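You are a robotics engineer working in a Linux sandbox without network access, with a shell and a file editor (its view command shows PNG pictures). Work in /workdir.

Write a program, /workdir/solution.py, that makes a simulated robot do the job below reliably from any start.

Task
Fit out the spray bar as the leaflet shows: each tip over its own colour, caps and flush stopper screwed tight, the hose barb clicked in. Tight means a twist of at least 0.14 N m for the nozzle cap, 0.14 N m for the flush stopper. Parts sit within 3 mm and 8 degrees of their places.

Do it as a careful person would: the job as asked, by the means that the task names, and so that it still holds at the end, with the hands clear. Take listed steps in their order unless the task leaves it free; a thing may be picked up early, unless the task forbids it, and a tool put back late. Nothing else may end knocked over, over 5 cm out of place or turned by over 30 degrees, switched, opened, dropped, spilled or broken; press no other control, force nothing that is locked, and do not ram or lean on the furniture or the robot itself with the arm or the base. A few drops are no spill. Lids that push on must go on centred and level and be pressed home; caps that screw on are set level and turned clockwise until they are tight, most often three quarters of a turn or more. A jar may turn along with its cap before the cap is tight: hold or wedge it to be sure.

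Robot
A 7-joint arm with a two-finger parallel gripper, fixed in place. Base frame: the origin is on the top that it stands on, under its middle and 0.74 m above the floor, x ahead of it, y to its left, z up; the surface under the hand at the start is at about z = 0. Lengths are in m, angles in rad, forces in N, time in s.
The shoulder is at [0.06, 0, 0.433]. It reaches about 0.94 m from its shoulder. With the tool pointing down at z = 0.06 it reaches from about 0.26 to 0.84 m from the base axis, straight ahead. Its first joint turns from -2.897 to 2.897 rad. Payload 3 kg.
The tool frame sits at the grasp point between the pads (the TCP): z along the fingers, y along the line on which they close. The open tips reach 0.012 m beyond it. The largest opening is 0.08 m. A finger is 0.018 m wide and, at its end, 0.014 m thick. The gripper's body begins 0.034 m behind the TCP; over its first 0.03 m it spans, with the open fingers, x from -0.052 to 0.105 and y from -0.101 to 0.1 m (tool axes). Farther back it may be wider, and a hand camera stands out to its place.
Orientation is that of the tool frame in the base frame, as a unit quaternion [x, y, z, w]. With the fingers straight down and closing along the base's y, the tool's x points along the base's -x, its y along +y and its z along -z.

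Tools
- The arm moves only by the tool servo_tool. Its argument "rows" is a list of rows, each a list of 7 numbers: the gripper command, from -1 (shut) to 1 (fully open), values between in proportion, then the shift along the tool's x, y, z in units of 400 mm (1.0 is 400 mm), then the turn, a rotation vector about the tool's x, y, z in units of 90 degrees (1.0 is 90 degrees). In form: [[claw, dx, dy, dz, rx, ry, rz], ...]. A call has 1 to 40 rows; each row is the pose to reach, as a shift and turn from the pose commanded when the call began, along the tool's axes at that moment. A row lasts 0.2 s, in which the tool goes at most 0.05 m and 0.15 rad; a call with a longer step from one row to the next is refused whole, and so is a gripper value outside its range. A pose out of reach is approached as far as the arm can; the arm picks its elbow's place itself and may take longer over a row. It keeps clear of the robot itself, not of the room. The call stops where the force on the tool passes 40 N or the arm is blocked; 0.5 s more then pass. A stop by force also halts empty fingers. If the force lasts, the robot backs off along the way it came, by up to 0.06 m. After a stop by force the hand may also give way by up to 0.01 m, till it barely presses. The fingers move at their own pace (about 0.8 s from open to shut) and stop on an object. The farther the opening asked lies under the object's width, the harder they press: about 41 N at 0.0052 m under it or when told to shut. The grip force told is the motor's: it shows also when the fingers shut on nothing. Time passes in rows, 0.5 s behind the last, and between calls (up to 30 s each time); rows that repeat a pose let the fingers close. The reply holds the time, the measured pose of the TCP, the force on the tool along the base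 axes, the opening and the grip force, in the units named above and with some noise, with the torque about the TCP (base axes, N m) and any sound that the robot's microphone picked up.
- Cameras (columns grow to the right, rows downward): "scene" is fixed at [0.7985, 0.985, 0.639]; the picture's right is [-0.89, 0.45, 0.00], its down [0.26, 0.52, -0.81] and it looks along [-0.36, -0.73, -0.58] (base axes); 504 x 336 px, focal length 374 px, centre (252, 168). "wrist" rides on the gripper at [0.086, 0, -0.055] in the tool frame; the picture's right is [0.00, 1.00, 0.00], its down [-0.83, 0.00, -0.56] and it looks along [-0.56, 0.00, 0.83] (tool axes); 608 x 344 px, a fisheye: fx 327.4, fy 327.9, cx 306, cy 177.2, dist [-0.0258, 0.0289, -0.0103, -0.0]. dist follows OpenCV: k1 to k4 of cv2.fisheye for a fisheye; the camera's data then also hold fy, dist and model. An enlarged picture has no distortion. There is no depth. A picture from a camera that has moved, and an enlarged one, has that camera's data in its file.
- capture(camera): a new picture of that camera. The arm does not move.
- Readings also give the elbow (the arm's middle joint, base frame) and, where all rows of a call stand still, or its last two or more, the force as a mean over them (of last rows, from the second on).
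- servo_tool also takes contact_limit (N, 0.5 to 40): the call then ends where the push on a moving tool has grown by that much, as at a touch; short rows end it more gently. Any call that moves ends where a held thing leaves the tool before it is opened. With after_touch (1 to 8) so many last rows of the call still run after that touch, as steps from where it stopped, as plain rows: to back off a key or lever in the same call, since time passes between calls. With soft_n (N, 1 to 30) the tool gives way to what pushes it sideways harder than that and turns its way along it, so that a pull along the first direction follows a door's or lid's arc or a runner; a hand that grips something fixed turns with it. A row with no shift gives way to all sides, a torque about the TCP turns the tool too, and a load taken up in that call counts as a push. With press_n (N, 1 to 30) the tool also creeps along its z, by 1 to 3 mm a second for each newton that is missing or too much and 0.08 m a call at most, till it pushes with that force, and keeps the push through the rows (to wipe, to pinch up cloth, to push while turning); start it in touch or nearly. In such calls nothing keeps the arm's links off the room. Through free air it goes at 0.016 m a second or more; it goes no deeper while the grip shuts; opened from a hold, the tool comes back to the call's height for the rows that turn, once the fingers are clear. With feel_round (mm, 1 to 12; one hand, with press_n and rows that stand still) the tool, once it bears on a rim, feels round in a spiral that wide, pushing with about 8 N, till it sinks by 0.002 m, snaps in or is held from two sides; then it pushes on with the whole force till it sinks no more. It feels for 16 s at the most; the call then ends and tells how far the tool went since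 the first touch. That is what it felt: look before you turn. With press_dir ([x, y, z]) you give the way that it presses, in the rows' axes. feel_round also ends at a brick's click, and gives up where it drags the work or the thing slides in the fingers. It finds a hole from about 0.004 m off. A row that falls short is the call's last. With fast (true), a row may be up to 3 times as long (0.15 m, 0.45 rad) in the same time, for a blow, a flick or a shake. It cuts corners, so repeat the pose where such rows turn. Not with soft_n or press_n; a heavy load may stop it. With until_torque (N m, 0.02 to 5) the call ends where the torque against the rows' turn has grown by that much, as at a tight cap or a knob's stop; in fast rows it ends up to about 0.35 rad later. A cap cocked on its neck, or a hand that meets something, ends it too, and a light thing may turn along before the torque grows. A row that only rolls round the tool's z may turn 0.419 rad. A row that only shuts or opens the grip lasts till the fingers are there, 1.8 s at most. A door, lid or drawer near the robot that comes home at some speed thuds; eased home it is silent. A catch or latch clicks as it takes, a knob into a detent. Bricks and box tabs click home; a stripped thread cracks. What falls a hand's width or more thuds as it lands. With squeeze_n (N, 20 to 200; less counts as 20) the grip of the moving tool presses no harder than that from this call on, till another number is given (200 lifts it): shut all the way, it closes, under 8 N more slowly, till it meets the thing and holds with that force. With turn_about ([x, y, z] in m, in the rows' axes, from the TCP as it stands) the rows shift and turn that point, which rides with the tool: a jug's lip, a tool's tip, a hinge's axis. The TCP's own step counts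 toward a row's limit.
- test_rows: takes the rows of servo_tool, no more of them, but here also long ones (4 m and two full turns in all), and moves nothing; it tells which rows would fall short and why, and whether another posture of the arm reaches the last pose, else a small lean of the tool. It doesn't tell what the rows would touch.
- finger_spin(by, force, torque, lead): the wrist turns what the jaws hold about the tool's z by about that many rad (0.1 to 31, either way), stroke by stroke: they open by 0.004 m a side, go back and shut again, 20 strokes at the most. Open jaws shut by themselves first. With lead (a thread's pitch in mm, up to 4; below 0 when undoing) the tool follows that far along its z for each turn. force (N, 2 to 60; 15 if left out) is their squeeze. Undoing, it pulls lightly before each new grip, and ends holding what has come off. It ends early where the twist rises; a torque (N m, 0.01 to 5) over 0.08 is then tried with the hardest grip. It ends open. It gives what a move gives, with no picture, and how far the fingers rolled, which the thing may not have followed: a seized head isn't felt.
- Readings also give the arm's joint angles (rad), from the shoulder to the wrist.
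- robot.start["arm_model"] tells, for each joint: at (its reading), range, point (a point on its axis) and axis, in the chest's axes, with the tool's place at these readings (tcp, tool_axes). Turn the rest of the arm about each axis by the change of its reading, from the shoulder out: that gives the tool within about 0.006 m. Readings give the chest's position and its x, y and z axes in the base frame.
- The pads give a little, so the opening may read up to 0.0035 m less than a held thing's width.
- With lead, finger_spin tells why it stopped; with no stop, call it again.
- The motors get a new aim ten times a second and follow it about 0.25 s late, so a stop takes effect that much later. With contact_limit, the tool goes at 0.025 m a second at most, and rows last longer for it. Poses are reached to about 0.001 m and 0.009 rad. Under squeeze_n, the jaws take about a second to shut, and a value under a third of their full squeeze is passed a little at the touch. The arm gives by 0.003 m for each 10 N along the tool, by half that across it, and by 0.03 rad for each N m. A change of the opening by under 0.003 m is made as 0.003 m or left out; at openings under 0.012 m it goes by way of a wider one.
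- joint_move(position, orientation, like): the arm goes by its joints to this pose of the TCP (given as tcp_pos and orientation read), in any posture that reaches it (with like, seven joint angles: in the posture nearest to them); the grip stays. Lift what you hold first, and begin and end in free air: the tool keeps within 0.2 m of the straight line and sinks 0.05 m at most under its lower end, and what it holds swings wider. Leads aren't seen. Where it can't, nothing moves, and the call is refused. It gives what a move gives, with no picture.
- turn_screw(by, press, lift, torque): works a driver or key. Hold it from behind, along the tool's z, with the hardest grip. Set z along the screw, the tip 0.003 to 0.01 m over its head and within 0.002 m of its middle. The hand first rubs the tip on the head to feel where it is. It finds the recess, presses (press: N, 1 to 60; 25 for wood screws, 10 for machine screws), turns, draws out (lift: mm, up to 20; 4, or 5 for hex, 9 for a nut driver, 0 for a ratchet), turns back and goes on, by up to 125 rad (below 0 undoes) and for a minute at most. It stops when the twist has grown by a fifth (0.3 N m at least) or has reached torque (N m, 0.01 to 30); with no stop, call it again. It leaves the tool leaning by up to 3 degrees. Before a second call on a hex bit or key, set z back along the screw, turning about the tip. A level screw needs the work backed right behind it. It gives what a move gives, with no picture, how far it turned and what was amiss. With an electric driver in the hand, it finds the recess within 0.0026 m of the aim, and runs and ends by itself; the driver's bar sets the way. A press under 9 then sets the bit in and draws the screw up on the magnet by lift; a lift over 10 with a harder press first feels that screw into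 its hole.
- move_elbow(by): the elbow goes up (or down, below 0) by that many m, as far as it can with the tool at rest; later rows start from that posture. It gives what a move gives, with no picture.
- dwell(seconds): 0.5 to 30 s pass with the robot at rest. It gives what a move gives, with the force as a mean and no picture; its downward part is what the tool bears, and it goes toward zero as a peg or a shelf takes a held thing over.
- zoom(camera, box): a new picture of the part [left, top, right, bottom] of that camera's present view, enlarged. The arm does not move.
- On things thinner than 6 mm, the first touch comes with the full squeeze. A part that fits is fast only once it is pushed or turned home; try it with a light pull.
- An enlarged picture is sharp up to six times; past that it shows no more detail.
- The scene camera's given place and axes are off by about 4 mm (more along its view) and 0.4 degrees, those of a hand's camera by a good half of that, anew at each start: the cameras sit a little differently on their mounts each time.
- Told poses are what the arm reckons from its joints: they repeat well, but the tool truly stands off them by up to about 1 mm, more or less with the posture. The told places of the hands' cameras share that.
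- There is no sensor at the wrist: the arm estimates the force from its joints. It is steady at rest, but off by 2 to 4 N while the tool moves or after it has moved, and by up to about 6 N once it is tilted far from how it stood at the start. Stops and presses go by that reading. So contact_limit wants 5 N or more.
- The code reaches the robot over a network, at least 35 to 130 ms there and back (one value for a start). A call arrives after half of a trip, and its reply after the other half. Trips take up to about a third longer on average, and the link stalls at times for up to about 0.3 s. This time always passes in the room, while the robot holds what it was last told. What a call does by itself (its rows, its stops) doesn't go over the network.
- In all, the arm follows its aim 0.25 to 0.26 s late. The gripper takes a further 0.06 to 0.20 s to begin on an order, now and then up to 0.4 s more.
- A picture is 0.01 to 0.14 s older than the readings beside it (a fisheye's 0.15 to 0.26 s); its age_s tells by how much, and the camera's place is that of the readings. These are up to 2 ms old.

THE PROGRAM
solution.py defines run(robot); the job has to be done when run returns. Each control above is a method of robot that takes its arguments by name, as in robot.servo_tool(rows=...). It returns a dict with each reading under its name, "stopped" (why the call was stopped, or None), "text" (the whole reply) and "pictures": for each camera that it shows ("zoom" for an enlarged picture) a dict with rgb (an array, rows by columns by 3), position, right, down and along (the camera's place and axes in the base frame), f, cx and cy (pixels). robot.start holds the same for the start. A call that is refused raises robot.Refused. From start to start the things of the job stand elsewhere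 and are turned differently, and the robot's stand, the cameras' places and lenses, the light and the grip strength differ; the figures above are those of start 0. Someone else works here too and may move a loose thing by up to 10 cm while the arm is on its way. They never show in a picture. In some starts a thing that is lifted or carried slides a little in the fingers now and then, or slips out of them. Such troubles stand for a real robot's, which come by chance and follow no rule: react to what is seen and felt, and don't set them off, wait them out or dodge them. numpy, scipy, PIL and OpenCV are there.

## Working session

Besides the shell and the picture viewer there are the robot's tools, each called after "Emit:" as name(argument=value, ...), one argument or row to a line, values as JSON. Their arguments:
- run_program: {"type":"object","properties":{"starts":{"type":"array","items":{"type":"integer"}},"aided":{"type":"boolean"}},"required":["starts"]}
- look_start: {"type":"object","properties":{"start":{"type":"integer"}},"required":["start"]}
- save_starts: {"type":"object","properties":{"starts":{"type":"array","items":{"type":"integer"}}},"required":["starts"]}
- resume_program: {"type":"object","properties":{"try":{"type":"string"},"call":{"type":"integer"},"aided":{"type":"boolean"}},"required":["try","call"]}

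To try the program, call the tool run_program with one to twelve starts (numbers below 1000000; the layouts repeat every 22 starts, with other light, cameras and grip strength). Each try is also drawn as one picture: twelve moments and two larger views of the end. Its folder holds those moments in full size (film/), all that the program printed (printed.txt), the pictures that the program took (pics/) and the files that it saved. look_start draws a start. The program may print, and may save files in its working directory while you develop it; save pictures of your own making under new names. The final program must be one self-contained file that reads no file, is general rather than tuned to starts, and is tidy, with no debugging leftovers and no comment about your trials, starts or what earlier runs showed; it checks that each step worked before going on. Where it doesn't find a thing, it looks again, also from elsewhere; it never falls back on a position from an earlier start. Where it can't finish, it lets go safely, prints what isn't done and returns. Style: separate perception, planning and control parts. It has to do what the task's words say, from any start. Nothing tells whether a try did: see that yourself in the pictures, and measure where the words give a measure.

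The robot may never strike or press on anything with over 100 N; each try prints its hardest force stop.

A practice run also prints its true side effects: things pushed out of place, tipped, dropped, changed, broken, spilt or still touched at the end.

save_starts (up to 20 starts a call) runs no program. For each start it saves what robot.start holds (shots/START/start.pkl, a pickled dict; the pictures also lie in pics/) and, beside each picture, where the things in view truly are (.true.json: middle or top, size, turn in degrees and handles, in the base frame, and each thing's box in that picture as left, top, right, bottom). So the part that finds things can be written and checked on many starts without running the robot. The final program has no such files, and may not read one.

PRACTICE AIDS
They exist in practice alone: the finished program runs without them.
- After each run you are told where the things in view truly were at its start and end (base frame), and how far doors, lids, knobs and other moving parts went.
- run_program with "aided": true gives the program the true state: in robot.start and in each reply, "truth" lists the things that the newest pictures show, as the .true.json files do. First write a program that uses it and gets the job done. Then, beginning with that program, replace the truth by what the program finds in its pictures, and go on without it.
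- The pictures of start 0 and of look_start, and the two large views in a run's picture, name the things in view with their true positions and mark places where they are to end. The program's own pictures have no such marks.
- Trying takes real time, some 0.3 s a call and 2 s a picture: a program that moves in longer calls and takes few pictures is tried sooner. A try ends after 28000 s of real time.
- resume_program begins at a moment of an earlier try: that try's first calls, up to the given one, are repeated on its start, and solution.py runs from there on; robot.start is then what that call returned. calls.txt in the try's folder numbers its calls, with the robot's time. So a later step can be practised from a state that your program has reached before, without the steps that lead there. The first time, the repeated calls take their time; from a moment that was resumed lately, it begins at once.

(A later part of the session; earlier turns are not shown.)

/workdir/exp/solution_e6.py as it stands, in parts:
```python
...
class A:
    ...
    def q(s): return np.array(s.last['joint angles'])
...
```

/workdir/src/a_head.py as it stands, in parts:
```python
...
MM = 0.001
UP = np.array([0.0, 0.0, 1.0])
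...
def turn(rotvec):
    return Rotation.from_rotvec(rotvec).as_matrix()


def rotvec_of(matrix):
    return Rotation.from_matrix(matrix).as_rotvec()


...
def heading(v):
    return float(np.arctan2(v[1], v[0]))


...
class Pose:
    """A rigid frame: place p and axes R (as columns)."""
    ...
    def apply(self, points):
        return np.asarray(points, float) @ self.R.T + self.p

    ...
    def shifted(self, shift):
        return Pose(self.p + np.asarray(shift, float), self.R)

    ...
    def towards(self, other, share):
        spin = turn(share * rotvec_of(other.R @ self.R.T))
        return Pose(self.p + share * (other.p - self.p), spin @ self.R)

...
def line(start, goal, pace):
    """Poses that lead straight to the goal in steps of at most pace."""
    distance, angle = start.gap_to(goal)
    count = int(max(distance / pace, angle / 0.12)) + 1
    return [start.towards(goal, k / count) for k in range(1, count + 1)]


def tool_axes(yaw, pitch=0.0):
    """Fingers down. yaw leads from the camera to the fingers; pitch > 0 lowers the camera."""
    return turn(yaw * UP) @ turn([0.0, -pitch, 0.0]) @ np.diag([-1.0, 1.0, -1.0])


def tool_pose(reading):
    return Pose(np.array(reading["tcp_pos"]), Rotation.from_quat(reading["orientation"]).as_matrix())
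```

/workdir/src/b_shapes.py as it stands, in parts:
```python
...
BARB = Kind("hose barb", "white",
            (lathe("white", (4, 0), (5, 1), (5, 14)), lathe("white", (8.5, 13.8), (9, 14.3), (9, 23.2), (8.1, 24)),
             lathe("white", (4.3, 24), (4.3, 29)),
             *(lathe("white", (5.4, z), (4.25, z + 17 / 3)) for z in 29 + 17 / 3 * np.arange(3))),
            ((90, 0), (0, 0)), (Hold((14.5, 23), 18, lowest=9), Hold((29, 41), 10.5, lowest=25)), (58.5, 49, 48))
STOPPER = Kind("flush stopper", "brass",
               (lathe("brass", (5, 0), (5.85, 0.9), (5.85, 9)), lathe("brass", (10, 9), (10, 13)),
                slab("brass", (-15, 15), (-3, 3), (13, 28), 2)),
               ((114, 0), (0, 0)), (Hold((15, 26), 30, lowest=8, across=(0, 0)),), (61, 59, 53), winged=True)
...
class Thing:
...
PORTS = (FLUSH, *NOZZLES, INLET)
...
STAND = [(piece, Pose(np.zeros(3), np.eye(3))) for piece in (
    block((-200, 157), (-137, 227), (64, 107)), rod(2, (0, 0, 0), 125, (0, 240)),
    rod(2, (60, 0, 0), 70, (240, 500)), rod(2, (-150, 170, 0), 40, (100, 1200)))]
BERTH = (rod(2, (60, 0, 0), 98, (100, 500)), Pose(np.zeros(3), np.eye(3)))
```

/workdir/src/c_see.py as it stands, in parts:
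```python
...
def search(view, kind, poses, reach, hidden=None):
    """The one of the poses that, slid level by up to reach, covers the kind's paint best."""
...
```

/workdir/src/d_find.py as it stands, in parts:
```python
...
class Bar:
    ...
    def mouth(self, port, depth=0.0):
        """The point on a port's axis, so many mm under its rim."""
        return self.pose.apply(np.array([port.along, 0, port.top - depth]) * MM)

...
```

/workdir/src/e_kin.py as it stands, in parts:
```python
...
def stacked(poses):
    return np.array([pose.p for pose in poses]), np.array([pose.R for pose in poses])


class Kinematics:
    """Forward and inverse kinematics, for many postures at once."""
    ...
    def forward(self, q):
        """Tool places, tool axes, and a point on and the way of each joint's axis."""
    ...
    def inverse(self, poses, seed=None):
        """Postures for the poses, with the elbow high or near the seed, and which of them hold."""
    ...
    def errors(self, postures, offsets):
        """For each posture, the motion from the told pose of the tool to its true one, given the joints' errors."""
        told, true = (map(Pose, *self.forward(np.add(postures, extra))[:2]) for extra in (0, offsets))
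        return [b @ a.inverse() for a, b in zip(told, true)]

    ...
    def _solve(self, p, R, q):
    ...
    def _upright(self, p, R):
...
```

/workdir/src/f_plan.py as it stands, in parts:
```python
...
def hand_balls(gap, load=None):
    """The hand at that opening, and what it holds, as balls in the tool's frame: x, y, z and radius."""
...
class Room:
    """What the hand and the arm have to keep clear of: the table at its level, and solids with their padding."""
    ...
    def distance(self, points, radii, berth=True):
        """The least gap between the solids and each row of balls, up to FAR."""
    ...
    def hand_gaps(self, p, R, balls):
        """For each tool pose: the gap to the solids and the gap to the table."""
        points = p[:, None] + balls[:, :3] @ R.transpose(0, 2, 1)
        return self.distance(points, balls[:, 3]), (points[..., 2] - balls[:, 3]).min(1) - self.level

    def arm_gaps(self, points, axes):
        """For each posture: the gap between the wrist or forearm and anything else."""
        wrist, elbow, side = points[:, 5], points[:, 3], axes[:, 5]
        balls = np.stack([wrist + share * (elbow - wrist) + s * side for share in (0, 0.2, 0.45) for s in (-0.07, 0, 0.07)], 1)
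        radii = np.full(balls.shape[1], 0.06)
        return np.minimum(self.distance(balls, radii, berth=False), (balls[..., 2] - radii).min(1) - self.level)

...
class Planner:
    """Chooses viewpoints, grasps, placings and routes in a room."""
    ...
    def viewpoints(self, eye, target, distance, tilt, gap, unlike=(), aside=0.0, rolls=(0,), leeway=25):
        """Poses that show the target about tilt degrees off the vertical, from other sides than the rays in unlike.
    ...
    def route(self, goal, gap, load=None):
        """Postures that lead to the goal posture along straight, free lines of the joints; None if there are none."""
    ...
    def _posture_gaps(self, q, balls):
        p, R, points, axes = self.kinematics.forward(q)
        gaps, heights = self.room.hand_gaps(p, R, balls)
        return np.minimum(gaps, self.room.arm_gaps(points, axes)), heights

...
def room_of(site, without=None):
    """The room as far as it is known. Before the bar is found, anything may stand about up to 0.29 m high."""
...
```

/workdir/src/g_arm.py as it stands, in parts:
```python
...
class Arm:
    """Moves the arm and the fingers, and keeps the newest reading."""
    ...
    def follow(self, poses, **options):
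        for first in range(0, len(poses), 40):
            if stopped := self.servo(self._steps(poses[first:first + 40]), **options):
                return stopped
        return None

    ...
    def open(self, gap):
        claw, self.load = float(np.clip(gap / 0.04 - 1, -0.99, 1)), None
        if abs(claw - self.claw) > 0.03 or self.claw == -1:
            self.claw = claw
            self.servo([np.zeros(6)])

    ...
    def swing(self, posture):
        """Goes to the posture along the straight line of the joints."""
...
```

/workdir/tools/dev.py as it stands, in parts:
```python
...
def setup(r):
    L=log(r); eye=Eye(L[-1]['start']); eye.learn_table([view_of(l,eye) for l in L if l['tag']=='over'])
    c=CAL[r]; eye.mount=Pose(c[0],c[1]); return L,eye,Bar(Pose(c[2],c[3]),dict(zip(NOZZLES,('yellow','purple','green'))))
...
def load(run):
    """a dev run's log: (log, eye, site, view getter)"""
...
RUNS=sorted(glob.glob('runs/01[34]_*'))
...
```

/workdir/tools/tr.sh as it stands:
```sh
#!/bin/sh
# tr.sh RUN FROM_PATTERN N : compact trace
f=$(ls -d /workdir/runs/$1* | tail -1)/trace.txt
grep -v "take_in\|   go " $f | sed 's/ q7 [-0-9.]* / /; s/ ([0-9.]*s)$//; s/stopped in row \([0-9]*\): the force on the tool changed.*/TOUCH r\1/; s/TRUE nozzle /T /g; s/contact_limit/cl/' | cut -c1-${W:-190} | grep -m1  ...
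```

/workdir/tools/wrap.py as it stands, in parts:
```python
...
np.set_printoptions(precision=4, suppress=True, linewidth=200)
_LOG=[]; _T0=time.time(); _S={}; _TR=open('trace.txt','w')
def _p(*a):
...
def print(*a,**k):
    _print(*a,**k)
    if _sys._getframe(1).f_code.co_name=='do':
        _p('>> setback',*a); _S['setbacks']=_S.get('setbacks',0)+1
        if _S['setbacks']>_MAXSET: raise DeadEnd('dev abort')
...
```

```bash
cd /workdir && grep -n "passed its limit\|blocked\|REFUSED" runs/025_*/trace.txt | cut -c1-230 | sed 's/runs.025_start//; s/trace.txt//' | head -20; echo; grep -n "^>> setback" runs/025_*/trace.txt | cut -c1-150| sed 's/runs.025_start//; s/trace.txt//'; echo; grep -n -B6 -m1 "no free way" runs/025_start117/trace.txt | cut -c1-200;  grep -n -B5 -m2 "! go" runs/025_start113/trace.txt | cut -c1-200
```

```text
114/:888:   #534 joint_move REFUSED it found no way there; nothing moved
114/:900:   #543 joint_move REFUSED it found no way there; nothing moved
117/:838:   #495 joint_move REFUSED it found no way there; nothing moved
118/:170:     #83 servo 1 {'squeeze_n': 200} t166 [744.2 227.9  39.4] F [-2.0, 0.7, 3.2] Mz 0.12 gap 6.5 q7 -0.895  ['stopped in row 1: the force on the tool passed its limit at 40 N (the readings are from a
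118/:833:   #492 joint_move REFUSED it found no way there; nothing moved
119/:526:   #293 joint_move REFUSED it found no way there; nothing moved
119/:535:   #301 joint_move REFUSED it found no way there; nothing moved
119/:541:     #307 servo 20  t571 [348.3 -11.4 162.9] F [-1.4, 0.7, -1.6] Mz 0.08 gap 55.6 q7 -1.915  ["stopped in row 19: the arm was blocked (arm near the robot's body); the commanded pose is now the measu
119/:542:  ! go Setback stopped on the way: stopped in row 19: the arm was blocked (arm near the robot's body); the commanded pose is now the measured one
119/:543:  ! examine Setback stopped on the way: stopped in row 19: the arm was blocked (arm near the robot's body); the commanded pose is now the measured one
119/:544:>> setback cap, middle nozzle: stopped on the way: stopped in row 19: the arm was blocked (arm near the robot's body); the commanded pose is now the measured one
119/:631:   #366 joint_move REFUSED it found no way there; nothing moved

110/:332:>> setback seal, middle nozzle: it doesn't sit right
110/:405:>> setback seal, middle nozzle: it doesn't sit right
110/:432:>> setback seal, middle nozzle: no free way leads there
110/:446:>> setback seal, middle nozzle: no free way leads there
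110/:460:>> setback seal, middle nozzle: no free way leads there
110/:474:>> setback seal, middle nozzle: no free way leads there
112/:299:>> setback seal, middle nozzle: it slipped out of the fingers
113/:126:>> setback strainer, first nozzle: it isn't where it was
113/:711:>> setback hose barb, IN: no free way leads there
113/:792:>> setback flush stopper, FLUSH: no free way leads there
114/:709:>> setback hose barb, IN: the fingers missed it
114/:920:>> setback flush stopper, FLUSH: it doesn't screw down
116/:136:>> setback strainer, first nozzle: the fingers missed it
117/:438:>> setback green tip, third nozzle: it isn't where it was
117/:865:>> setback flush stopper, FLUSH: no free way leads there
117/:873:>> setback flush stopper, FLUSH: no free way leads there
117/:881:>> setback flush stopper, FLUSH: no free way leads there
117/:889:>> setback flush stopper, FLUSH: no free way leads there
117/:897:>> setback flush stopper, FLUSH: no free way leads there
118/:552:>> setback cap, middle nozzle: the fingers missed it
119/:544:>> setback cap, middle nozzle: stopped on the way: stopped in row 19: the arm was blocked (arm near the robot's body);

857-     #512 servo 5  t966 [ 228.3 -173.6  122.3] F [-0.8, -2.0, 0.2] Mz 0.4 gap 37.0 q7 -0.136   (1.0s)
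858->> check_seat <flush stopper [ 232.  -165.2   72.8] fl58.8 tilt0 yaw150 m1.00> FLUSH
859-     #513 view 118
860-   fit [<view 118>] <flush stopper [ 231.8 -165.4   71.8] fl57.7 tilt1 yaw150 m0.94> moved [-0.2 -0.2 -1. ]
861-   sits_right <view 118> <flush stopper [ 232.  -165.2   72.8] fl58.8 tilt0 yaw150 m1.00> Site -> <flush stopper [ 232.  -165.2   72.8] fl58.8 tilt0 yaw150 m0.94> (0.1s)
862->> screw_down <flush stopper [ 232.  -165.2   72.8] fl58.8 tilt0 yaw150 m0.94> FLUSH
863:  ! go Setback no free way leads there
704->> check_seat <cap [569.4 264.8  77.8] fl67.8 tilt0 yaw113 m1.00> third nozzle
705-     #410 view 100 TRUE nozzle strainer [0.569, 0.265, 0.071] tilt0 yaw123.0 z[0.054, 0.087] TRUE green nozzle tip [0.569, 0.265, 0.09] tilt0 yaw-180.0 z[0.082, 0.097] TRUE rubber seal [0.569, 0.2
706-   fit [<view 100>] <cap [569.4 264.9  78.6] fl68.3 tilt1 yaw105 m0.93> moved [-0.   0.1  0.8]
707-   sits_right <view 100> <cap [569.4 264.8  77.8] fl67.8 tilt0 yaw113 m1.00> Site -> <cap [569.4 264.8  77.8] fl67.8 tilt0 yaw105 m0.93> (0.1s)
708->> do hose barb IN
709:  ! go Setback no free way leads there
--
785-     #455 servo 1 {'squeeze_n': 200} t802 [425.2 -38.1  15.1] F [-1.2, -0.4, 3.9] Mz 0.24 gap 29.1 q7 0.005   (1.2s)
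786-     #456 servo 6  t804 [424.7 -38.3  74.4] F [-0.3, -1.8, -1.2] Mz 0.12 gap 29.1 q7 -0.124   (2.2s)
787-     #457 view 111
788-   in hand <flush stopper [426.3 -48.   67.6] fl58.9 tilt114 yaw98 m0.98> moved [-0.1 -0.   0. ] [-0.2  0.2 -0.1] (0.0s)
789->> put [386.9  82.4  58.8] FLUSH
790:  ! go Setback no free way leads there
```

```bash
cd /workdir && export PYTHONPATH=$PYTHONPATH:. && cat > /tmp/a.py <<'E'
exec(open('tools/dev.py').read())
G,eye,site,V=load('025_start117'); v=V(118); kin=Kinematics(G['start']); q=G['views'][118]['q']
print('q',q,kin.low,kin.high)
thing=Thing(STOPPER,Pose(np.array([0.232,-0.1652,0.0588]),turn(np.radians(150)*UP)))
site.fitted.append(thing)
room=room_of(site); P=Planner(kin,room,q,[])
for dy in range(0,360,30):
  for pitch in (0,):
    pose=Pose(thing.pose.p+0.027*UP,tool_axes(np.radians(150+dy),np.radians(pitch)))
    qq,ok=kin.inverse([pose,pose.shifted(0.045*UP)])
    print(dy,pitch,room.hand_gaps(*stacked([pose,pose.shifted(0.045*UP)]),hand_balls(0.044))[0],ok,room.arm_gaps(*kin.forward(qq)[2:]),qq[0], [ (i,round(float(Room(0,[s]).distance((pose.apply(hand_balls(0.044)[:,:3]))[None],hand_balls(0.044)[:,3],berth=False)[0]),4)) for i,s in enumerate(STAND+[BERTH])])
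print('---113')
G,eye,site,V=load('025_start113'); v=V(100); kin=Kinematics(G['start']); q=G['views'][100]['q']
P=Planner(kin,room_of(site),q,[]); print(q)
for t in site.loose: print(t.kind.name,t.middle,t.match)
g=max([t for t in site.loose if t.kind is BARB],key=lambda t:t.match)
W=P.viewpoints(eye,g.middle,0.17,25,v.gap); print(len(W),v.gap)
for w in W[:6]: print(w.cost,w.posture,P.route(w.posture,w.gap) is not None)
print(P._posture_gaps(q[None],hand_balls(v.gap)))
E
python /tmp/a.py
```

```text
q [-0.991  0.777 -0.316  2.393  0.878  1.646 -0.136] [-2.8623 -1.7279 -2.8623  0.1047 -2.8623 -0.576  -3.6477] [2.8623 1.7279 2.8623 3.0369 2.8623 3.1241 2.0769]
0 0 [0.0115 0.03  ] [ True  True] [-0.0072 -0.0105] [-0.2271  0.5974 -0.6737  2.9769 -0.8665 -0.4784 -2.6218] [(0, 0.0208), (1, 0.03), (2, 0.03), (3, 0.03), (4, 0.03)]
30 0 [0.0115 0.03  ] [ True  True] [-0.0072 -0.0007] [-0.2282  0.5969 -0.6727  2.9769 -0.8659 -0.4778 -3.1463] [(0, 0.0208), (1, 0.03), (2, 0.03), (3, 0.03), (4, 0.03)]
60 0 [0.0082 0.0282] [ True  True] [ 0.03   -0.0042] [ 0.2438  0.5316 -0.5557  2.8102  2.0141  0.3005  0.3377] [(0, 0.0098), (1, 0.03), (2, 0.03), (3, 0.03), (4, 0.0282)]
90 0 [0.007 0.03 ] [ True  True] [ 0.03   -0.0042] [ 0.2438  0.5316 -0.5557  2.8102  2.0141  0.3005 -0.1859] [(0, 0.0098), (1, 0.03), (2, 0.03), (3, 0.03), (4, 0.03)]
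120 0 [0.0082 0.03  ] [ True  True] [-0.0072 -0.0105] [-0.2272  0.5974 -0.6736  2.9769 -0.8665 -0.4784  1.5669] [(0, 0.0098), (1, 0.03), (2, 0.03), (3, 0.03), (4, 0.03)]
150 0 [0.0115 0.03  ] [ True  True] [-0.0072 -0.0105] [-0.2272  0.5973 -0.6736  2.9769 -0.8665 -0.4784  1.0433] [(0, 0.0228), (1, 0.03), (2, 0.03), (3, 0.03), (4, 0.03)]
180 0 [0.0115 0.0286] [ True  True] [-0.0072 -0.0105] [-0.2272  0.5973 -0.6736  2.9769 -0.8665 -0.4783  0.5197] [(0, 0.0228), (1, 0.03), (2, 0.03), (3, 0.03), (4, 0.0286)]
210 0 [0.0115 0.03  ] [ True  True] [-0.0072 -0.0105] [-0.2272  0.5973 -0.6736  2.9769 -0.8665 -0.4783 -0.0039] [(0, 0.0228), (1, 0.03), (2, 0.03), (3, 0.03), (4, 0.03)]
240 0 [0.0082 0.029 ] [ True  True] [-0.0072 -0.0105] [-0.2272  0.5973 -0.6736  2.9769 -0.8665 -0.4783 -0.5274] [(0, 0.0098), (1, 0.03), (2, 0.03), (3, 0.03), (4, 0.029)]
270 0 [0.007 0.03 ] [ True  True] [-0.0072 -0.0105] [-0.2272  0.5973 -0.6736  2.9769 -0.8665 -0.4784 -1.051 ] [(0, 0.0098), (1, 0.03), (2, 0.03), (3, 0.03), (4, 0.03)]
300 0 [0.0082 0.03  ] [ True  True] [-0.0072 -0.0105] [-0.2272  0.5974 -0.6736  2.9769 -0.8665 -0.4784 -1.5746] [(0, 0.0098), (1, 0.03), (2, 0.03), (3, 0.03), (4, 0.03)]
330 0 [0.0115 0.03  ] [ True  True] [-0.0072 -0.0105] [-0.2272  0.5974 -0.6736  2.9769 -0.8665 -0.4784 -2.0982] [(0, 0.03), (1, 0.03), (2, 0.03), (3, 0.03), (4, 0.03)]
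---113
[ 0.538  0.595 -0.052  2.101  0.079  0.445  1.581]
orange tip [1.0935 0.2364 0.0089] 0.7165168477857031
hose barb [0.9341 0.6933 0.0112] 0.6112248941985317
orange tip [ 0.3202 -0.0548  0.0073] 0.6257412594533578
flush stopper [ 0.4263 -0.0479  0.0093] 0.8380099333305784
hose barb [0.4465 0.3338 0.0114] 0.5738655519881998
0 0.0561
(array([0.0244]), array([0.1187]))
```

```bash
cd /workdir && export PYTHONPATH=$PYTHONPATH:. && cat > /tmp/a.py <<'E'
exec(open('tools/dev.py').read())
G,eye,site,V=load('025_start117'); v=V(118); kin=Kinematics(G['start']); q=G['views'][118]['q']
room=room_of(site)
for z in (0.086,0.131):
  pose=Pose(np.array([0.232,-0.1652,z]),tool_axes(np.radians(150)))
  p,R=stacked([pose])
  for sw in (0,0.4,-0.4,0.8,-0.8,1.2,-1.2):
    qq,ok=kin._solve(p,R,kin._upright(p,R)+sw*np.array([-0.7,0,1,0,-0.5,0,0]))
    _,_,pts,ax=kin.forward(qq)
    wrist, elbow, side = pts[:, 5], pts[:, 3], ax[:, 5]
    balls = np.stack([wrist + share * (elbow - wrist) + s * side for share in (0, 0.2, 0.45) for s in (-0.07, 0, 0.07)], 1)
    d=[[round(float(Room(0,[s]).distance(balls[:,k:k+1],np.array([0.06]),berth=False)[0])*1000) for k in range(9)] for s in STAND[1:3]]
    print(z,sw,ok,qq[0].round(2),room.arm_gaps(pts,ax),d,wrist.round(3),elbow.round(3))
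for r in RUNS:
    L,e,bar=setup(r); print(r[-2:],[ (round(np.hypot(*bar.mouth(p)[:2]),2)) for p in PORTS],bar.pose.p.round(3),round(np.degrees(heading(bar.pose.R[:,0]))))
E
python /tmp/a.py; grep -n -B9 -m1 "arm was blocked" runs/025_start119/trace.txt | cut -c1-160
```

```text
0.086 0 [ True] [-0.23  0.6  -0.67  2.98 -0.87 -0.48 -2.62] [-0.007] [[30, 30, -7, 30, 30, 30, 30, 30, 30], [30, 30, -5, 30, 30, 8, 30, 30, 28]] [[ 0.144 -0.165  0.293]] [[ 0.273 -0.102  0.659]]
0.086 0.4 [ True] [-0.23  0.6  -0.67  2.98 -0.87 -0.48 -2.62] [-0.007] [[30, 30, -7, 30, 30, 30, 30, 30, 30], [30, 30, -5, 30, 30, 8, 30, 30, 28]] [[ 0.144 -0.165  0.293]] [[ 0.273 -0.103  0.659]]
0.086 -0.4 [False] [-0.87  0.47  0.24  2.98  0.42 -0.3  -3.59] [0.0154] [[15, 30, 30, 30, 30, 30, 30, 30, 30], [30, 30, 30, 30, 30, 30, 30, 30, 30]] [[ 0.213 -0.1    0.29 ]] [[ 0.212 -0.152  0.679]]
0.086 0.8 [ True] [-1.77  0.53  0.56  2.81 -2.01  0.3  -1.87] [0.0275] [[30, 30, 28, 30, 30, 30, 30, 30, 30], [30, 30, 30, 30, 30, 30, 30, 30, 30]] [[ 0.168 -0.225  0.293]] [[ 0.059 -0.225  0.67 ]]
0.086 -0.8 [False] [-0.85  0.51  0.17  2.98  0.3  -0.32 -3.59] [0.0132] [[13, 30, 30, 30, 30, 30, 30, 30, 30], [30, 30, 30, 30, 30, 30, 30, 30, 30]] [[ 0.203 -0.103  0.282]] [[ 0.219 -0.159  0.67 ]]
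0.086 1.2 [False] [-2.8  -0.69  2.07  2.95 -1.25 -0.52 -2.03] [0.0068] [[30, 30, 24, 30, 30, 30, 30, 30, 30], [30, 30, 17, 30, 30, 7, 30, 30, 10]] [[ 0.184 -0.178  0.326]] [[0.303 0.009 0.651]]
0.086 -1.2 [False] [ 2.17 -0.55 -2.8   2.98  0.38 -0.38 -3.59] [0.0092] [[9, 30, 30, 30, 30, 30, 30, 30, 30], [23, 30, 30, 30, 30, 30, 30, 30, 30]] [[ 0.211 -0.087  0.28 ]] [[ 0.213 -0.175  0.663]]
0.131 0 [ True] [-0.19  0.34 -0.86  2.98 -1.35 -0.26 -2.3 ] [-0.0108] [[30, 30, 30, 30, 30, 30, 30, 30, 30], [30, 30, 14, 30, 30, 1, 30, 30, -11]] [[ 0.148 -0.193  0.338]] [[ 0.2   -0.091  0.714]]
0.131 0.4 [ True] [-1.3   0.23  0.15  2.92 -1.71  0.03 -2.06] [-0.0036] [[30, 30, 30, 30, 30, 30, 30, 30, 30], [30, 30, 30, 30, 30, 17, 30, 30, -4]] [[ 0.157 -0.212  0.338]] [[ 0.113 -0.143  0.722]]
0.131 -0.4 [False] [-0.67  0.28  0.03  2.98  0.35 -0.04 -3.59] [0.03] [[30, 30, 30, 30, 30, 30, 30, 30, 30], [30, 30, 30, 30, 30, 30, 30, 30, 30]] [[ 0.225 -0.121  0.324]] [[ 0.192 -0.101  0.715]]
0.131 0.8 [ True] [-1.81  0.28  0.62  2.93 -1.7   0.16 -2.13] [-0.0056] [[30, 30, 30, 30, 30, 30, 30, 30, 30], [30, 30, 27, 30, 30, 11, 30, 30, -6]] [[ 0.154 -0.207  0.338]] [[ 0.071 -0.159  0.719]]
0.131 -0.8 [False] [-0.67  0.28  0.03  2.98  0.35 -0.04 -3.59] [0.03] [[30, 30, 30, 30, 30, 30, 30, 30, 30], [30, 30, 30, 30, 30, 30, 30, 30, 30]] [[ 0.225 -0.121  0.324]] [[ 0.192 -0.101  0.715]]
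0.131 1.2 [ True] [-2.28  0.45  1.01  2.95 -1.72  0.38 -2.2 ] [-0.0015] [[30, 30, 30, 30, 30, 30, 30, 30, 30], [30, 30, 21, 30, 30, 4, 30, 30, -1]] [[ 0.152 -0.201  0.338]] [[-0.001 -0.18   0.699]]
0.131 -1.2 [False] [-0.67  0.28  0.03  2.98  0.35 -0.04 -3.59] [0.03] [[30, 30, 30, 30, 30, 30, 30, 30, 30], [30, 30, 30, 30, 30, 30, 30, 30, 30]] [[ 0.225 -0.121  0.324]] [[ 0.192 -0.101  0.715]]
44 [np.float64(0.35), np.float64(0.43), np.float64(0.51), np.float64(0.6), np.float64(0.68)] [ 0.435  0.273 -0.   ] 45
45 [np.float64(0.35), np.float64(0.42), np.float64(0.5), np.float64(0.58), np.float64(0.65)] [ 0.47   0.166 -0.001] 45
46 [np.float64(0.35), np.float64(0.42), np.float64(0.5), np.float64(0.58), np.float64(0.65)] [ 0.45  -0.215 -0.001] 0
47 [np.float64(0.4), np.float64(0.46), np.float64(0.54), np.float64(0.63), np.float64(0.7)] [ 0.505  0.202 -0.   ] 45
48 [np.float64(0.35), np.float64(0.42), np.float64(0.5), np.float64(0.58), np.float64(0.65)] [ 0.47   0.166 -0.001] 45
49 [np.float64(0.35), np.float64(0.43), np.float64(0.51), np.float64(0.6), np.float64(0.68)] [ 0.435  0.272 -0.   ] 45
50 [np.float64(0.35), np.float64(0.43), np.float64(0.51), np.float64(0.6), np.float64(0.68)] [ 0.435  0.272 -0.001] 45
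51 [np.float64(0.28), np.float64(0.35), np.float64(0.43), np.float64(0.52), np.float64(0.59)] [ 0.4   -0.165  0.   ] 0
52 [np.float64(0.4), np.float64(0.46), np.float64(0.54), np.float64(0.63), np.float64(0.7)] [ 0.506  0.201 -0.   ] 45
53 [np.float64(0.33), np.float64(0.4), np.float64(0.48), np.float64(0.56), np.float64(0.64)] [ 0.45  -0.165 -0.   ] 0
54 [np.float64(0.4), np.float64(0.46), np.float64(0.54), np.float64(0.63), np.float64(0.7)] [ 0.505  0.202 -0.   ] 45
55 [np.float64(0.29), np.float64(0.37), np.float64(0.45), np.float64(0.54), np.float64(0.62)] [ 0.45  -0.064 -0.   ] 0
56 [np.float64(0.35), np.float64(0.43), np.float64(0.51), np.float64(0.6), np.float64(0.68)] [ 0.272 -0.436 -0.001] -45
57 [np.float64(0.32), np.float64(0.38), np.float64(0.45), np.float64(0.53), np.float64(0.61)] [ 0.4   -0.215 -0.   ] 0
58 [np.float64(0.34), np.float64(0.41), np.float64(0.5), np.float64(0.59), np.float64(0.67)] [ 0.399  0.307 -0.   ] 45
59 [np.float64(0.28), np.float64(0.34), np.float64(0.41), np.float64(0.49), np.float64(0.56)] [ 0.4    0.096 -0.001] 45
60 [np.float64(0.35), np.float64(0.42), np.float64(0.5), np.float64(0.58), np.float64(0.65)] [ 0.47   0.166 -0.   ] 45
61 [np.float64(0.35), np.float64(0.42), np.float64(0.5), np.float64(0.58), np.float64(0.65)] [ 0.47   0.166 -0.   ] 45
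62 [np.float64(0.4), np.float64(0.46), np.float64(0.54), np.float64(0.63), np.float64(0.7)] [ 0.5   -0.215 -0.   ] 0
63 [np.float64(0.28), np.float64(0.35), np.float64(0.43), np.float64(0.52), np.float64(0.59)] [ 0.399  0.166 -0.   ] 45
64 [np.float64(0.4), np.float64(0.46), np.float64(0.54), np.float64(0.63), np.float64(0.7)] [ 0.506  0.202 -0.   ] 45
65 [np.float64(0.4), np.float64(0.46), np.float64(0.54), np.float64(0.63), np.float64(0.7)] [ 0.506  0.202 -0.   ] 45
532-     #299 joint 0  t541 [257.1 -19.9  98.1] F [1.2, -1.0, -0.2] Mz -0.02 gap 55.6 q7 -0.642 qerr0.03  (2.7s)
533-   go [30] -> <way [257.2 -19.6  98.1] c1.0 pitch-9 yaw140 n1 gap56> (22.0s)
534-     #300 view 82
535-   #301 joint_move REFUSED it found no way there; nothing moved
536-     #302 servo 20  t548 [271.4 -10.9  95.3] F [-1.5, 1.2, -0.7] Mz 0.06 gap 55.6 q7 -0.668   (2.6s)
537-     #303 servo 20  t552 [286.9  -2.5  97.9] F [-2.8, 0.1, -1.4] Mz -0.03 gap 55.6 q7 -0.721   (2.5s)
538-     #304 servo 20  t557 [303.9   1.6 106.5] F [-1.6, -0.2, -1.0] Mz -0.04 gap 55.6 q7 -0.812   (2.5s)
539-     #305 servo 20  t561 [320.6   2.5 121. ] F [-1.7, -0.8, -2.3] Mz -0.08 gap 55.6 q7 -0.976   (2.3s)
540-     #306 servo 20  t566 [336.8  -2.4 141.5] F [-1.6, 0.4, -1.7] Mz -0.01 gap 55.6 q7 -1.264   (2.5s)
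541:     #307 servo 20  t571 [348.3 -11.4 162.9] F [-1.4, 0.7, -1.6] Mz 0.08 gap 55.6 q7 -1.915  ["stopped in row 19: the arm was blocked (arm near the robot's 
```

```bash
cd /workdir && export PYTHONPATH=$PYTHONPATH:. && cat > tools/seals.py <<'E'
import glob,re,sys
for r in sorted(glob.glob('/workdir/runs/%s*'%sys.argv[1])):
    L=open(r+'/trace.txt').read().split('\n'); on=False; out=''
    for l in L:
        if l.startswith('>> do '):
            if on: print(r[-3:],out)
            on=l.startswith('>> do seal'); out=''; stage=''
        if not on: continue
        if l.startswith('>> pick'): out+=' fl'+re.search(r'fl([-\d.]+)',l)[1]; stage='pick'
        elif l.startswith('>> put'): stage='put'
        elif l.startswith('>> pat'): out+=' PAT'; stage=''
        elif l.startswith('>> setback'): out+=' !'; stage=''
        elif l.startswith('>> '): stage=''
        elif stage=='pick' and l.startswith('   go'): out+=' p'+re.search(r'pitch([-\d]+)',l)[1]
        elif stage=='pick' and 'squeeze' in l: out+=' g'+re.search(r'gap ([\d.]+)',l)[1]
        elif l.startswith('   in hand'): out+=' m'+re.search(r' m([\d.]+)>',l)[1][1:]+re.sub(r'\s+',' ',re.search(r'moved (.*\])',l)[1]).replace('[ ','[').replace('] [','|')
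        elif stage=='put' and l.startswith('   feel_along'): out+=' =>%.1f'%(1000*float(re.search(r'-> ([\d.]+)',l)[1]))
    if on: print(r[-3:],out)
E
python tools/seals.py 025 | cut -c1-200
```

```text
110  fl15.7 p24 g15.4 m.00[-0. 0. -0.|1.6 -0.4 -1.9] m.95[0.1 0. 0.1|0.2 -0.3 -0.4] =>0.0
110  fl14.4 p12 g16.2 m.00[-1.1 0.1 -0.8|3. -0.1 -1.7] m.00[0. 0. 0.|1.1 -0.1 -0.7] =>3.2 PAT PAT ! fl14.9 p-0 g15.4 m.00[-1.1 0.1 -0.8|1.5 -0. 0. ] m.00[-0. 0. 0.|0.5 0. -0. ] =>0.0 PAT PAT ! ! ! ! !
111  fl14.9 p-0 g15.8 m.00[-0.8 0. -0.6|1.9 0. -0. ] m.00[-0. -0. 0.1|0.6 0. 0. ] =>0.0 PAT
111  fl14.7 p-0 g15.1 m.00[-1. 0. -0.6|1.2 0. -0. ] m.00[-0. -0. 0.1|0.5 0. 0. ] =>0.0
111  fl15.2 p12 g15.1 m.00[-1. -0. -0.6|-2. 0.4 0.9] m.00[-0.1 -0. 0.1|-0.8 0.3 0.2] =>0.0 PAT
112  fl15.3 p12 g15.4 m.00[-0.4 0. -0.2|-2.5 0.2 1.2] m.00[-0.2 -0. 0.2|-0.9 0.9 -0.4] =>4.0 PAT
112  fl15.4 p-0 g16.2 ! fl15.4 p-0 g15.1 m.00[-0.2 0.1 -1.4|-3.6 3.6 0.1] m.00[-0.1 0. 0. |-0. -0. 0.] =>0.0
112 
113  fl14.8 p12 g15.8 m.00[-0.2 0. -1.1|6.7 -0.2 -0.1] m.00[-0. -0. 0.1|-0. -0. -0.] =>0.0
113  fl15.4 p-36 g15.2 m.00[-0.6 0.1 -0.6|-0.4 -0.1 -1. ] m.00[-0. -0. -0.1|-0.4 -0. -0.8] =>0.0
113  fl15.3 p-0 g15.2 m.00[-0.2 0.1 -0.6|5.8 1.9 -0.2] m.00[-0.1 0. 0. |-0. 0. -0.1] =>0.0
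114  fl15.3 p-0 g15.6 m.00[-1.3 0. -1.1|1.5 -0.3 -0.1] m.00[0. -0. -0.|0.7 -0.2 -0.1] =>0.0
114  fl15.9 p12 g16.0 m.00[-0.2 -0. -1.6|-9.9 0.8 0.2] m.00[-0.1 0. 0. |0. 0. 0.] =>0.0
114  fl15.5 p-0 g15.6 m.00[-0.9 0.1 -0.7|2.6 0. -0. ] m.00[-0. -0. 0.|1.4 0. 0. ] =>0.0
115  fl14.6 p-0 g15.8 m.00[-0.8 -0. -0.5|2.5 0.2 0. ] m.00[-0.1 0.1 0.1|1.6 0.2 0.1] =>0.0
115  fl15.0 p-0 g16.1 m.88[-0.8 0.6 -0.7|1.1 -0. 0. ] m.00[-0.2 -0.4 0.2|6. 0.6 0. ] =>0.0
115  fl15.1 p24 g16.1 m.89[0.1 -0. -1.3|-17.2 -0.4 0.4] m.00[-0.2 0. -0.3|2.7 -0.5 -1.1] =>0.0
116  fl15.6 p24 g16.1 m.00[0.3 0. 0.2|0.6 -0.2 -0.8] m.00[0. 0. 0.|0.1 -0.1 -0.2] =>0.0
116  fl14.8 p-0 g15.8 m.00[-0.1 -0. -0. |-2.3 0.1 0. ] m.00[-0. 0. 0.1|-1.2 0.1 -0. ] =>0.0
116  fl15.0 p-0 g15.4 m.00[-0.6 -0. -0.4|0.9 0. -0. ] m.00[-0.1 0. 0. |0.4 0. 0. ] =>0.0
117  fl15.2 p-0 g15.7 m.00[-0.4 0. -0.1|-0.5 0.3 0. ] m.00[-0.1 0. 0.1|-0.2 0.2 0. ] =>4.1 PAT
117  fl15.1 p-0 g15.1 m.00[-0.2 -0.1 -1.3|-9.7 0.7 -0.1] m.00[-0. 0. 0.|-0. -0. -0.] =>0.0
117  fl15.2 p-0 g15.4 m.00[-0.2 0. -1.4|11.4 2.6 0.2] m.00[-0.1 0. 0. |0. 0. 0.] =>0.0
118  fl15.3 p-36 g15.1 m.00[-0.5 0.1 -0.4|-0.3 0. -0.6] m.87[-0.1 0. -0. |-0.2 0. -0.4] =>0.0
118  fl15.4 p-0 g16.1 m.00[-0.3 0. -1.1|-6.7 1. -0.1] m.00[-0.1 0. 0. |0.1 -0. 0. ] =>0.0
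118  fl15.0 p12 g15.9 m.00[-0.1 0. -0. |-0.3 -0. 0.2] m.00[-0. 0. 0.|-0. -0. 0.] =>0.0
119  fl14.8 p-0 g15.4 m.00[-0.2 0.1 -2. |8.8 -0.5 0.1] m.91[-0. 0. 0.|0. -0. -0.1] =>0.0
119  fl15.3 p-0 g15.7 m.99[-0.3 0. -1.2|7.1 1.4 0.2] m.00[-0.1 0. 0. |0. -0. 0.] =>0.0
119  fl15.5 p-0 g15.0 m.00[-0.3 -0. -1.6|2.6 4.1 0. ] m.00[-0. -0. 0.1|0.1 0. -0. ] =>0.0
120  fl15.7 p-0 g15.6 m.00[-0.2 -0. -0.8|-5.7 1.6 -0.2] m.00[0.8 0. 0.7|1. 0.2 -0.4] =>0.0
120  fl15.2 p-12 g15.6 m.00[-0. 0.1 -1.1|16. -0.3 -0. ] m.00[-0. -0. -0.|0.1 0. -0. ] =>0.0
120  fl15.5 p-36 g15.3 m.00[-0. -0.1 0. |0.3 0. 0.9] m.92[0. -0.1 -0. |0.3 0. 0.5] =>0.0
```

```bash
cd /workdir && export PYTHONPATH=$PYTHONPATH:. && W=175 tools/tr.sh 025_start117 "do seal first" 36 | grep -v "joint 0"
```

```text
>> do seal first nozzle
     #112 view 39
     #114 view 40
   examine <seal [ 721.4 -143.7   12.6] fl11.1 tilt0 yaw1 m0.98> -> <seal [ 720.1 -145.5   16.7] fl15.2 tilt0 yaw0 m0.97>
>> pick <seal [ 720.1 -145.5   16.7] fl15.2 tilt0 yaw0 m0.97> chain
     #115 servo 1  t226 [ 722.5 -144.7  100.9] F [0.7, -0.2, 1.5] Mz -0.03 gap 29.4  
     #118 view 41 TRUE rubber seal [0.72, -0.145, 0.017] tilt0 yaw-180.0 z[0.015, 0.018]
   fit [<view 41>] <seal [ 720.1 -145.7   16.6] fl15.1 tilt1 yaw0 m1.00> moved [-0.  -0.3 -0. ]
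     #119 servo 14 {'cl': 7} t231 [ 720.9 -145.    34.9] F [0.5, 0.1, 0.7] Mz 0.13 gap 29.4  
     #120 servo 8 {'cl': 7} t233 [ 720.6 -145.7   26.7] F [1.0, -1.0, 2.3] Mz 0.07 gap 29.4  
   feel_along [[ 720.1 -145.7   86.1] [ 720.1 -145.7   26.1]] -> 0.0000
     #121 servo 1 {'squeeze_n': 20} t235 [ 720.5 -145.8   26.5] F [1.0, -1.0, 2.3] Mz 0.07 gap 15.7  
     #122 servo 6  t237 [ 720.4 -145.8   86.7] F [0.0, -1.0, 1.5] Mz -0.01 gap 15.7  
     #123 view 42 TRUE rubber seal [0.72, -0.145, 0.077] tilt1 yaw179.0 z[0.075, 0.079]
   in hand <seal [ 720.5 -146.2   76.9] fl75.2 tilt1 yaw0 m1.00> moved [-0.4  0.  -0.1] [-0.5  0.3  0. ]
>> put [ 310.  -165.2   78.8] first nozzle
     #126 view 43 TRUE rubber seal [0.31, -0.165, 0.128] tilt1 yaw-91.0 z[0.126, 0.129]
   in hand <seal [ 309.6 -165.1  127.6] fl126.1 tilt0 yaw90 m1.00> moved [-0.1  0.   0.1] [-0.2  0.2  0. ]
     #127 servo 10 {'cl': 9} t244 [ 310.3 -166.4  104.3] F [-1.6, -0.2, 0.7] Mz 0.14 gap 15.7  
     #128 servo 10 {'cl': 9} t246 [ 311.  -166.9   96.3] F [-0.4, -0.2, 1.9] Mz 0.07 gap 15.7  ['TOUCH r9
   feel_along [[ 310.  -166.2  137.3] [ 310.  -166.2   91.8]] 0.0116 9 -> 0.0041
     #129 servo 1  t247 [ 311.  -166.8   96.3] F [-0.3, -0.3, 0.7] Mz 0.08 gap 23.7  
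     #130 servo 5  t249 [ 309.9 -166.   137.6] F [0.6, -1.8, 0.1] Mz -0.07 gap 23.7  
>> check_seat <seal [ 310.  -165.2   80.3] fl78.8 tilt0 yaw90 m1.00> first nozzle
     #131 view 44 T strainer [0.31, -0.165, 0.071] tilt0 yaw-46.0 z[0.054, 0.087] TRUE rubber seal [0.31, -0.165, 0.084] tilt27 yaw-93.0 z[0.078, 0.091]
   seal_shows <view 44> <seal [ 310.  -165.2   80.3] fl78.8 tilt0 yaw90 m1.00> Site -> [0.5792 0.4896]
   sits_right <view 44> <seal [ 310.  -165.2   80.3] fl78.8 tilt0 yaw90 m1.00> Site -> None
>> pat_down <seal [ 310.  -165.2   80.3] fl78.8 tilt0 yaw90 m1.00>
     #132 servo 1  t251 [ 309.8 -165.9  137.4] F [0.7, -1.8, 0.2] Mz -0.07 gap 10.6  
     #135 servo 8 {'cl': 7} t255 [ 310.4 -165.4  105.7] F [0.8, -0.5, 1.2] Mz -0.05 gap 10.6  
     #136 servo 10 {'cl': 7} t258 [ 310.6 -165.8   94.8] F [0.4, -1.9, 2.2] Mz -0.08 gap 10.6  ['TOUCH r10
   feel_along [[ 310.  -165.2  125.7] [ 310.  -165.2   93.2]] 0.0120 -> 0.0012
```

```bash
cd /workdir && export PYTHONPATH=$PYTHONPATH:. && cat tools/build.sh && cat > /tmp/x.py <<'E'
def run(robot):
    arm=Arm(robot); kin=arm.kinematics
    def err(goal): return np.round((arm.pose.p-goal.p)*1000,1)
    for p,yaw,pitch in (((0.31,-0.165,0.3),90,0),((0.5,0.2,0.3),40,-24),((0.7,0.1,0.3),170,12),((0.45,-0.2,0.3),250,0),((0.35,0.2,0.3),130,-36)):
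        hover=Pose(np.array(p),tool_axes(np.radians(yaw),np.radians(pitch))); q=kin.inverse([hover])[0][0]
        goal=hover.shifted(-0.045*UP); near=goal.shifted(0.0116*UP)
        for mode in 'abc':
            arm.swing(q+0.1); arm.swing(q); out=[err(hover)]
            arm.follow([x for a,b in ((arm.aim,hover),(hover,near)) for x in line(a,b,5*MM)+[b]],contact_limit=9); out.append(err(near))
            if mode=='a':
                arm._aim=tool_pose(arm.reading); mid=near.towards(goal,0.4)
                arm.follow([near,near,*line(near,mid,1.5*MM)],contact_limit=9); out.append(err(mid))
                arm.follow(line(mid,goal,1.5*MM),contact_limit=9); out.append(err(goal))
            if mode=='b':
                mid=near.towards(goal,0.4)
                arm.follow([near,near,*line(near,mid,1.5*MM)],contact_limit=9); out.append(err(mid))
                arm.follow(line(mid,goal,1.5*MM),contact_limit=9); out.append(err(goal))
            if mode=='c':
                for s in (0.15,0.3,0.45,0.6,1):
                    mid=near.towards(goal,s); arm._aim=tool_pose(arm.reading)
                    arm.follow(line(arm.aim,mid,1.5*MM),contact_limit=9); out.append(err(mid))
            _print(mode,*out,np.round(1000*rotvec_of(arm.pose.R@goal.R.T),1))
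E
tools/build.sh dev /tmp/x.py
```

```text
#!/bin/sh
# build.sh [dev [extra.py]] : writes solution.py
cd /workdir
if [ "$1" = dev ]; then cat src/[a-z]_*.py tools/wrap.py $2 > solution.py; else cat src/[a-z]_*.py > solution.py; fi
python3 -c "exec(compile(open('solution.py').read().replace(\"open('trace.txt','w')\",'None'),'solution.py','exec'))"
```

Emit:
run_program(
  starts=[110],
  aided=true,
)

```text
start 110: the program crashed; ended at 129 s after 76 calls; force stops 7, the hardest at 46 N; side effects: spray bar leaflet is still touched; picture: runs/026_start110/film.png
truly, at the start (base frame, m): nozzle strainer middle [0.694, 0.371, 0.017], turned -89.0 degrees; rubber seal middle [0.682, 0.548, 0.017], turned -135.0 degrees; green nozzle tip middle [0.196, -0.02, 0.013], turned 160.0 degrees; nozzle strainer middle [0.632, 0.335, 0.017], turned 43.0 degrees; rubber seal middle [0.647, 0.513, 0.017], turned -135.0 degrees; purple nozzle tip middle [0.368, 0.1, 0.008], turned -150.0 degrees; nozzle strainer middle [0.48, 0.233, 0.017], turned 107.0 degrees; rubber seal middle [0.612, 0.477, 0.017], turned -135.0 degrees; yellow nozzle tip middle [0.41, 0.168, 0.008], turned 42.0 degrees; nozzle cap middle [0.253, -0.091, 0.01], turned 83.0 degrees; nozzle cap middle [0.246, 0.192, 0.01], turned -120.0 degrees; nozzle cap middle [0.427, 0.087, 0.01], turned 28.0 degrees; hose barb middle [0.38, 0.376, 0.009], turned -170.0 degrees; flush stopper middle [0.473, 0.451, 0.008], turned 131.0 degrees; leaflet middle [0.682, 0.124, 0.133], turned -138.0 degrees; orange nozzle tip middle [0.249, 0.016, 0.019], turned -135.0 degrees
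truly, at the end (base frame, m): nozzle strainer middle [0.694, 0.371, 0.017], turned -89.0 degrees; rubber seal middle [0.682, 0.548, 0.017], turned -135.0 degrees; green nozzle tip middle [0.196, -0.02, 0.013], turned 160.0 degrees; nozzle strainer middle [0.632, 0.335, 0.017], turned 43.0 degrees; rubber seal middle [0.647, 0.513, 0.017], turned -135.0 degrees; purple nozzle tip middle [0.357, 0.107, 0.008], turned -85.0 degrees; nozzle strainer middle [0.48, 0.233, 0.017], turned 107.0 degrees; rubber seal middle [0.612, 0.477, 0.017], turned -135.0 degrees; yellow nozzle tip middle [0.41, 0.168, 0.008], turned 42.0 degrees; nozzle cap middle [0.253, -0.091, 0.01], turned 83.0 degrees; nozzle cap middle [0.246, 0.192, 0.01], turned -120.0 degrees; nozzle cap middle [0.388, 0.144, 0.01], turned 46.0 degrees; hose barb middle [0.38, 0.376, 0.009], turned -170.0 degrees; flush stopper middle [0.473, 0.451, 0.008], turned 131.0 degrees; leaflet middle [0.553, 0.13, 0.161], turned -155.0 degrees; orange nozzle tip middle [0.249, 0.016, 0.019], turned -135.0 degrees
a [ 0.  -0.2  0.1] [-0.2 -0.1 -0.1] [-0.1 -0.2  0.1] [ 0.2 -0.5  0.5] [1.4 1.4 0. ]
b [ 0.5  0.3 -0.1] [ 0.   0.2 -0.4] [-0.1  0.2 -0.2] [0.2 0.  0.2] [-1.4  4.2 -2.8]
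c [ 0.4 -0.3 -0.2] [ 0.1  0.2 -0.2] [0.  0.2 0.5] [ 0.1  0.  -0.1] [-0.6 -0.7 -0.5] [ 0.1 -0.1 -0. ] [ 0.  -0.2  0.4] [ 0.  -0.  -2.8]
a [ 0.  -0.2  0.7] [ 0.2 -0.   0.2] [ 0.1 -0.1 -0.8] [ 0.1  0.2 -0.4] [-1.9  0.7  1.2]
b [-0.9  0.5 -0.2] [-0.1  0.1 -0.3] [-0.4  0.1 -0.2] [0.2 0.1 0. ] [-0.4 -1.3 -5.2]
c [ 0.4 -0.  -0. ] [ 0.2 -0.1 -0.3] [0.2 0.  0.5] [-0.6  0.6 -0.2] [ 0.3 -0.3  0.1] [ 0.1 -0.5 -0.3] [0.1 0.1 0.1] [2.4 0.2 0.6]
a [-0.1 -0.4  0.5] [ 0.5  0.1 10.8] [ 0.7 -0.1 15.1] [ 0.7  0.2 22.3] [-3.9  4.2 -0.3]
b [-0.1  0.3 -0.5] [-0.3  0.1 -0.1] [-0.3 -0.  -0.4] [-0.1  0.2  1.2] [6.  1.2 0.8]
c [-0.1 -0.3  0. ] [ 0.7 -0.2 12.4] [ 0.6 -0.2 13.7] [ 0.5 -0.4 15.9] [ 0.8 -0.2 17.8] [ 1.2 -0.1 19.3] [ 1.5  0.1 24.1] [ 3.9 -0.7  1. ]
a [-0.4  0.  -0.3] [-0.2  0.2 -0.1] [ 0.2 -0.2 -0.2] [ 0.5 -0.1 -0.1] [ 1.1 -1.6  0.9]
b [ 0.1 -0.5  0.4] [ 0.1 -0.2  0. ] [ 0.4 -0.2  0.4] [-0.1 -0.   0.5] [1.6 1.1 3.7]
c [ 0.3 -0.4  0.2] [-0.1 -0.4 -0.4] [0.8 0.4 0.5] [-0.8  0.2  0.3] [ 0.1 -0.6  0.2] [ 0.3  0.3 -0.9] [0.  0.1 0.1] [-3.3 -2.3  5.3]
Traceback (most recent call last):
  File "solution.py", line 2138, in run
    arm.follow([near,near,*line(near,mid,1.5*MM)],contact_limit=9); out.append(err(mid))
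    ~~~~~~~~~~^^^^^^^^^^^^^^^^^^^^^^^^^^^^^^^^^^^^^^^^^^^^^^^^^^^^
  File "solution.py", line 1565, in follow
    if stopped := self.servo(self._steps(poses[first:first + 40]), **options):
                  ~~~~~~~~~~^^^^^^^^^^^^^^^^^^^^^^^^^^^^^^^^^^^^^^^^^^^^^^^^^
  File "solution.py", line 1561, in servo
    return self._take(self.robot.servo_tool(rows=self._rows(steps), **options), aim)
                      ~~~~~~~~~~~~~~~~~~~~~^^^^^^^^^^^^^^^^^^^^^^^^^^^^^^^^^^^
Refused: row 1 steps farther than a row can; nothing moved
```

```bash
cd /workdir && export PYTHONPATH=$PYTHONPATH:. && cat > /tmp/a.py <<'E'
exec(open('tools/dev.py').read())
import re
D=[]
for r in sorted(glob.glob('runs/025_*')):
    G=pickle.load(open(r+'/log.pkl','rb')); kin=Kinematics(G['start']); L=open(r+'/trace.txt').read().split('\n'); n=None
    for i,l in enumerate(L):
        if m:=re.search(r'#\d+ view (\d+)',l): n=int(m[1]); at=i
        if l.startswith('   feel_along') and i-at<5 and 'contact_limit' in L[i-2] and 'contact_limit' in L[i-1]:
            P=[np.array(x.split(),float) for x in re.findall(r'\[([-\d. ]+)\]',l)]
            if len(P)!=2 or np.abs(P[0][:2]-P[1][:2]).max()>0.05: continue
            e=kin.errors([G['views'][n]['q']],G['joints'])[0]
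            raw=[np.array(re.search(r't\d+ \[([-\d. ]+)\]',x)[1].split(),float) for x in L[i-2:i]]
            E=[(e.apply(x/1000)*1000-P[1])[:2] for x in raw]
            D.append((*E[0],*E[1],'stopped' in L[i-1]))
            if 'seal' in L[i-3] and 'hand' in L[i-3]: print(r[-3:],E[0].round(1),E[1].round(1),'stopped' in L[i-1],end=' | ')
D=np.array(D); F=D[D[:,4]==0]; print(); print(len(F),'near rms',F[:,:2].std(),'end rms',F[:,2:4].std(),'uncompensated',(F[:,2:4]+F[:,:2]).std(),np.polyfit(F[:,:2].ravel(),(F[:,2:4]+F[:,:2]).ravel(),1))
E
python /tmp/a.py
```

```text
110 [0.1 0.1] [-0.3 -0.4] False | 110 [-0.2  0.1] [ 1.1 -0.2] True | 110 [ 0.  -0.2] [-0.1  0.2] False | 111 [-0.   0.3] [0.3 0.4] False | 111 [-0.   0.1] [-0.   0.5] False | 111 [-0.2 -0.1] [0.4 0.9] False | 112 [-0.2 -0.3] [0.7 0.1] True | 112 [0.2 0.2] [ 0.5 -0. ] False | 113 [0.1 0.2] [-0.1 -0.2] False | 113 [ 0.3 -0. ] [-0.4 -0.1] False | 113 [-0.1  0.2] [0.1 0.1] False | 114 [-0.5 -0.2] [ 0.7 -0.3] False | 114 [ 0.6 -0.1] [-0.7  0.3] False | 114 [0.5 0.3] [-0.3 -0.5] False | 115 [ 0.3 -0.2] [-0.6 -0.2] False | 115 [-0.  -0.3] [0.2 0.5] False | 115 [-0.   0.1] [-0.1 -0.4] False | 116 [-0.1  0.1] [ 0.7 -0.1] False | 116 [ 0.3 -0.2] [-0.5 -0.6] False | 116 [0.2 0.1] [ 0.3 -0.2] False | 117 [-0.1 -0. ] [ 0.6 -0.5] True | 117 [0.1 0. ] [-0.1  0. ] False | 117 [-0.3 -0.1] [-0.1  0.1] False | 118 [ 0.2 -0. ] [-0.3 -0. ] False | 118 [-0.2  0.2] [ 0.2 -0.4] False | 118 [-0.3 -0.6] [0.9 0.6] False | 119 [ 0.3 -0.1] [-0.3  0.1] False | 119 [-0.3  0.1] [ 0.  -0.4] False | 119 [ 0.2 -0.2] [-0.2  0. ] False | 120 [-0.3  0. ] [ 0.6 -0.2] False | 120 [-0.1  0. ] [0.5 0.4] False | 120 [-0.2  0.3] [0.4 0. ] False | 
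225 near rms 0.25290996941969573 end rms 0.3653508091279554 uncompensated 0.313656165754176 [0.2256 0.0389]
```

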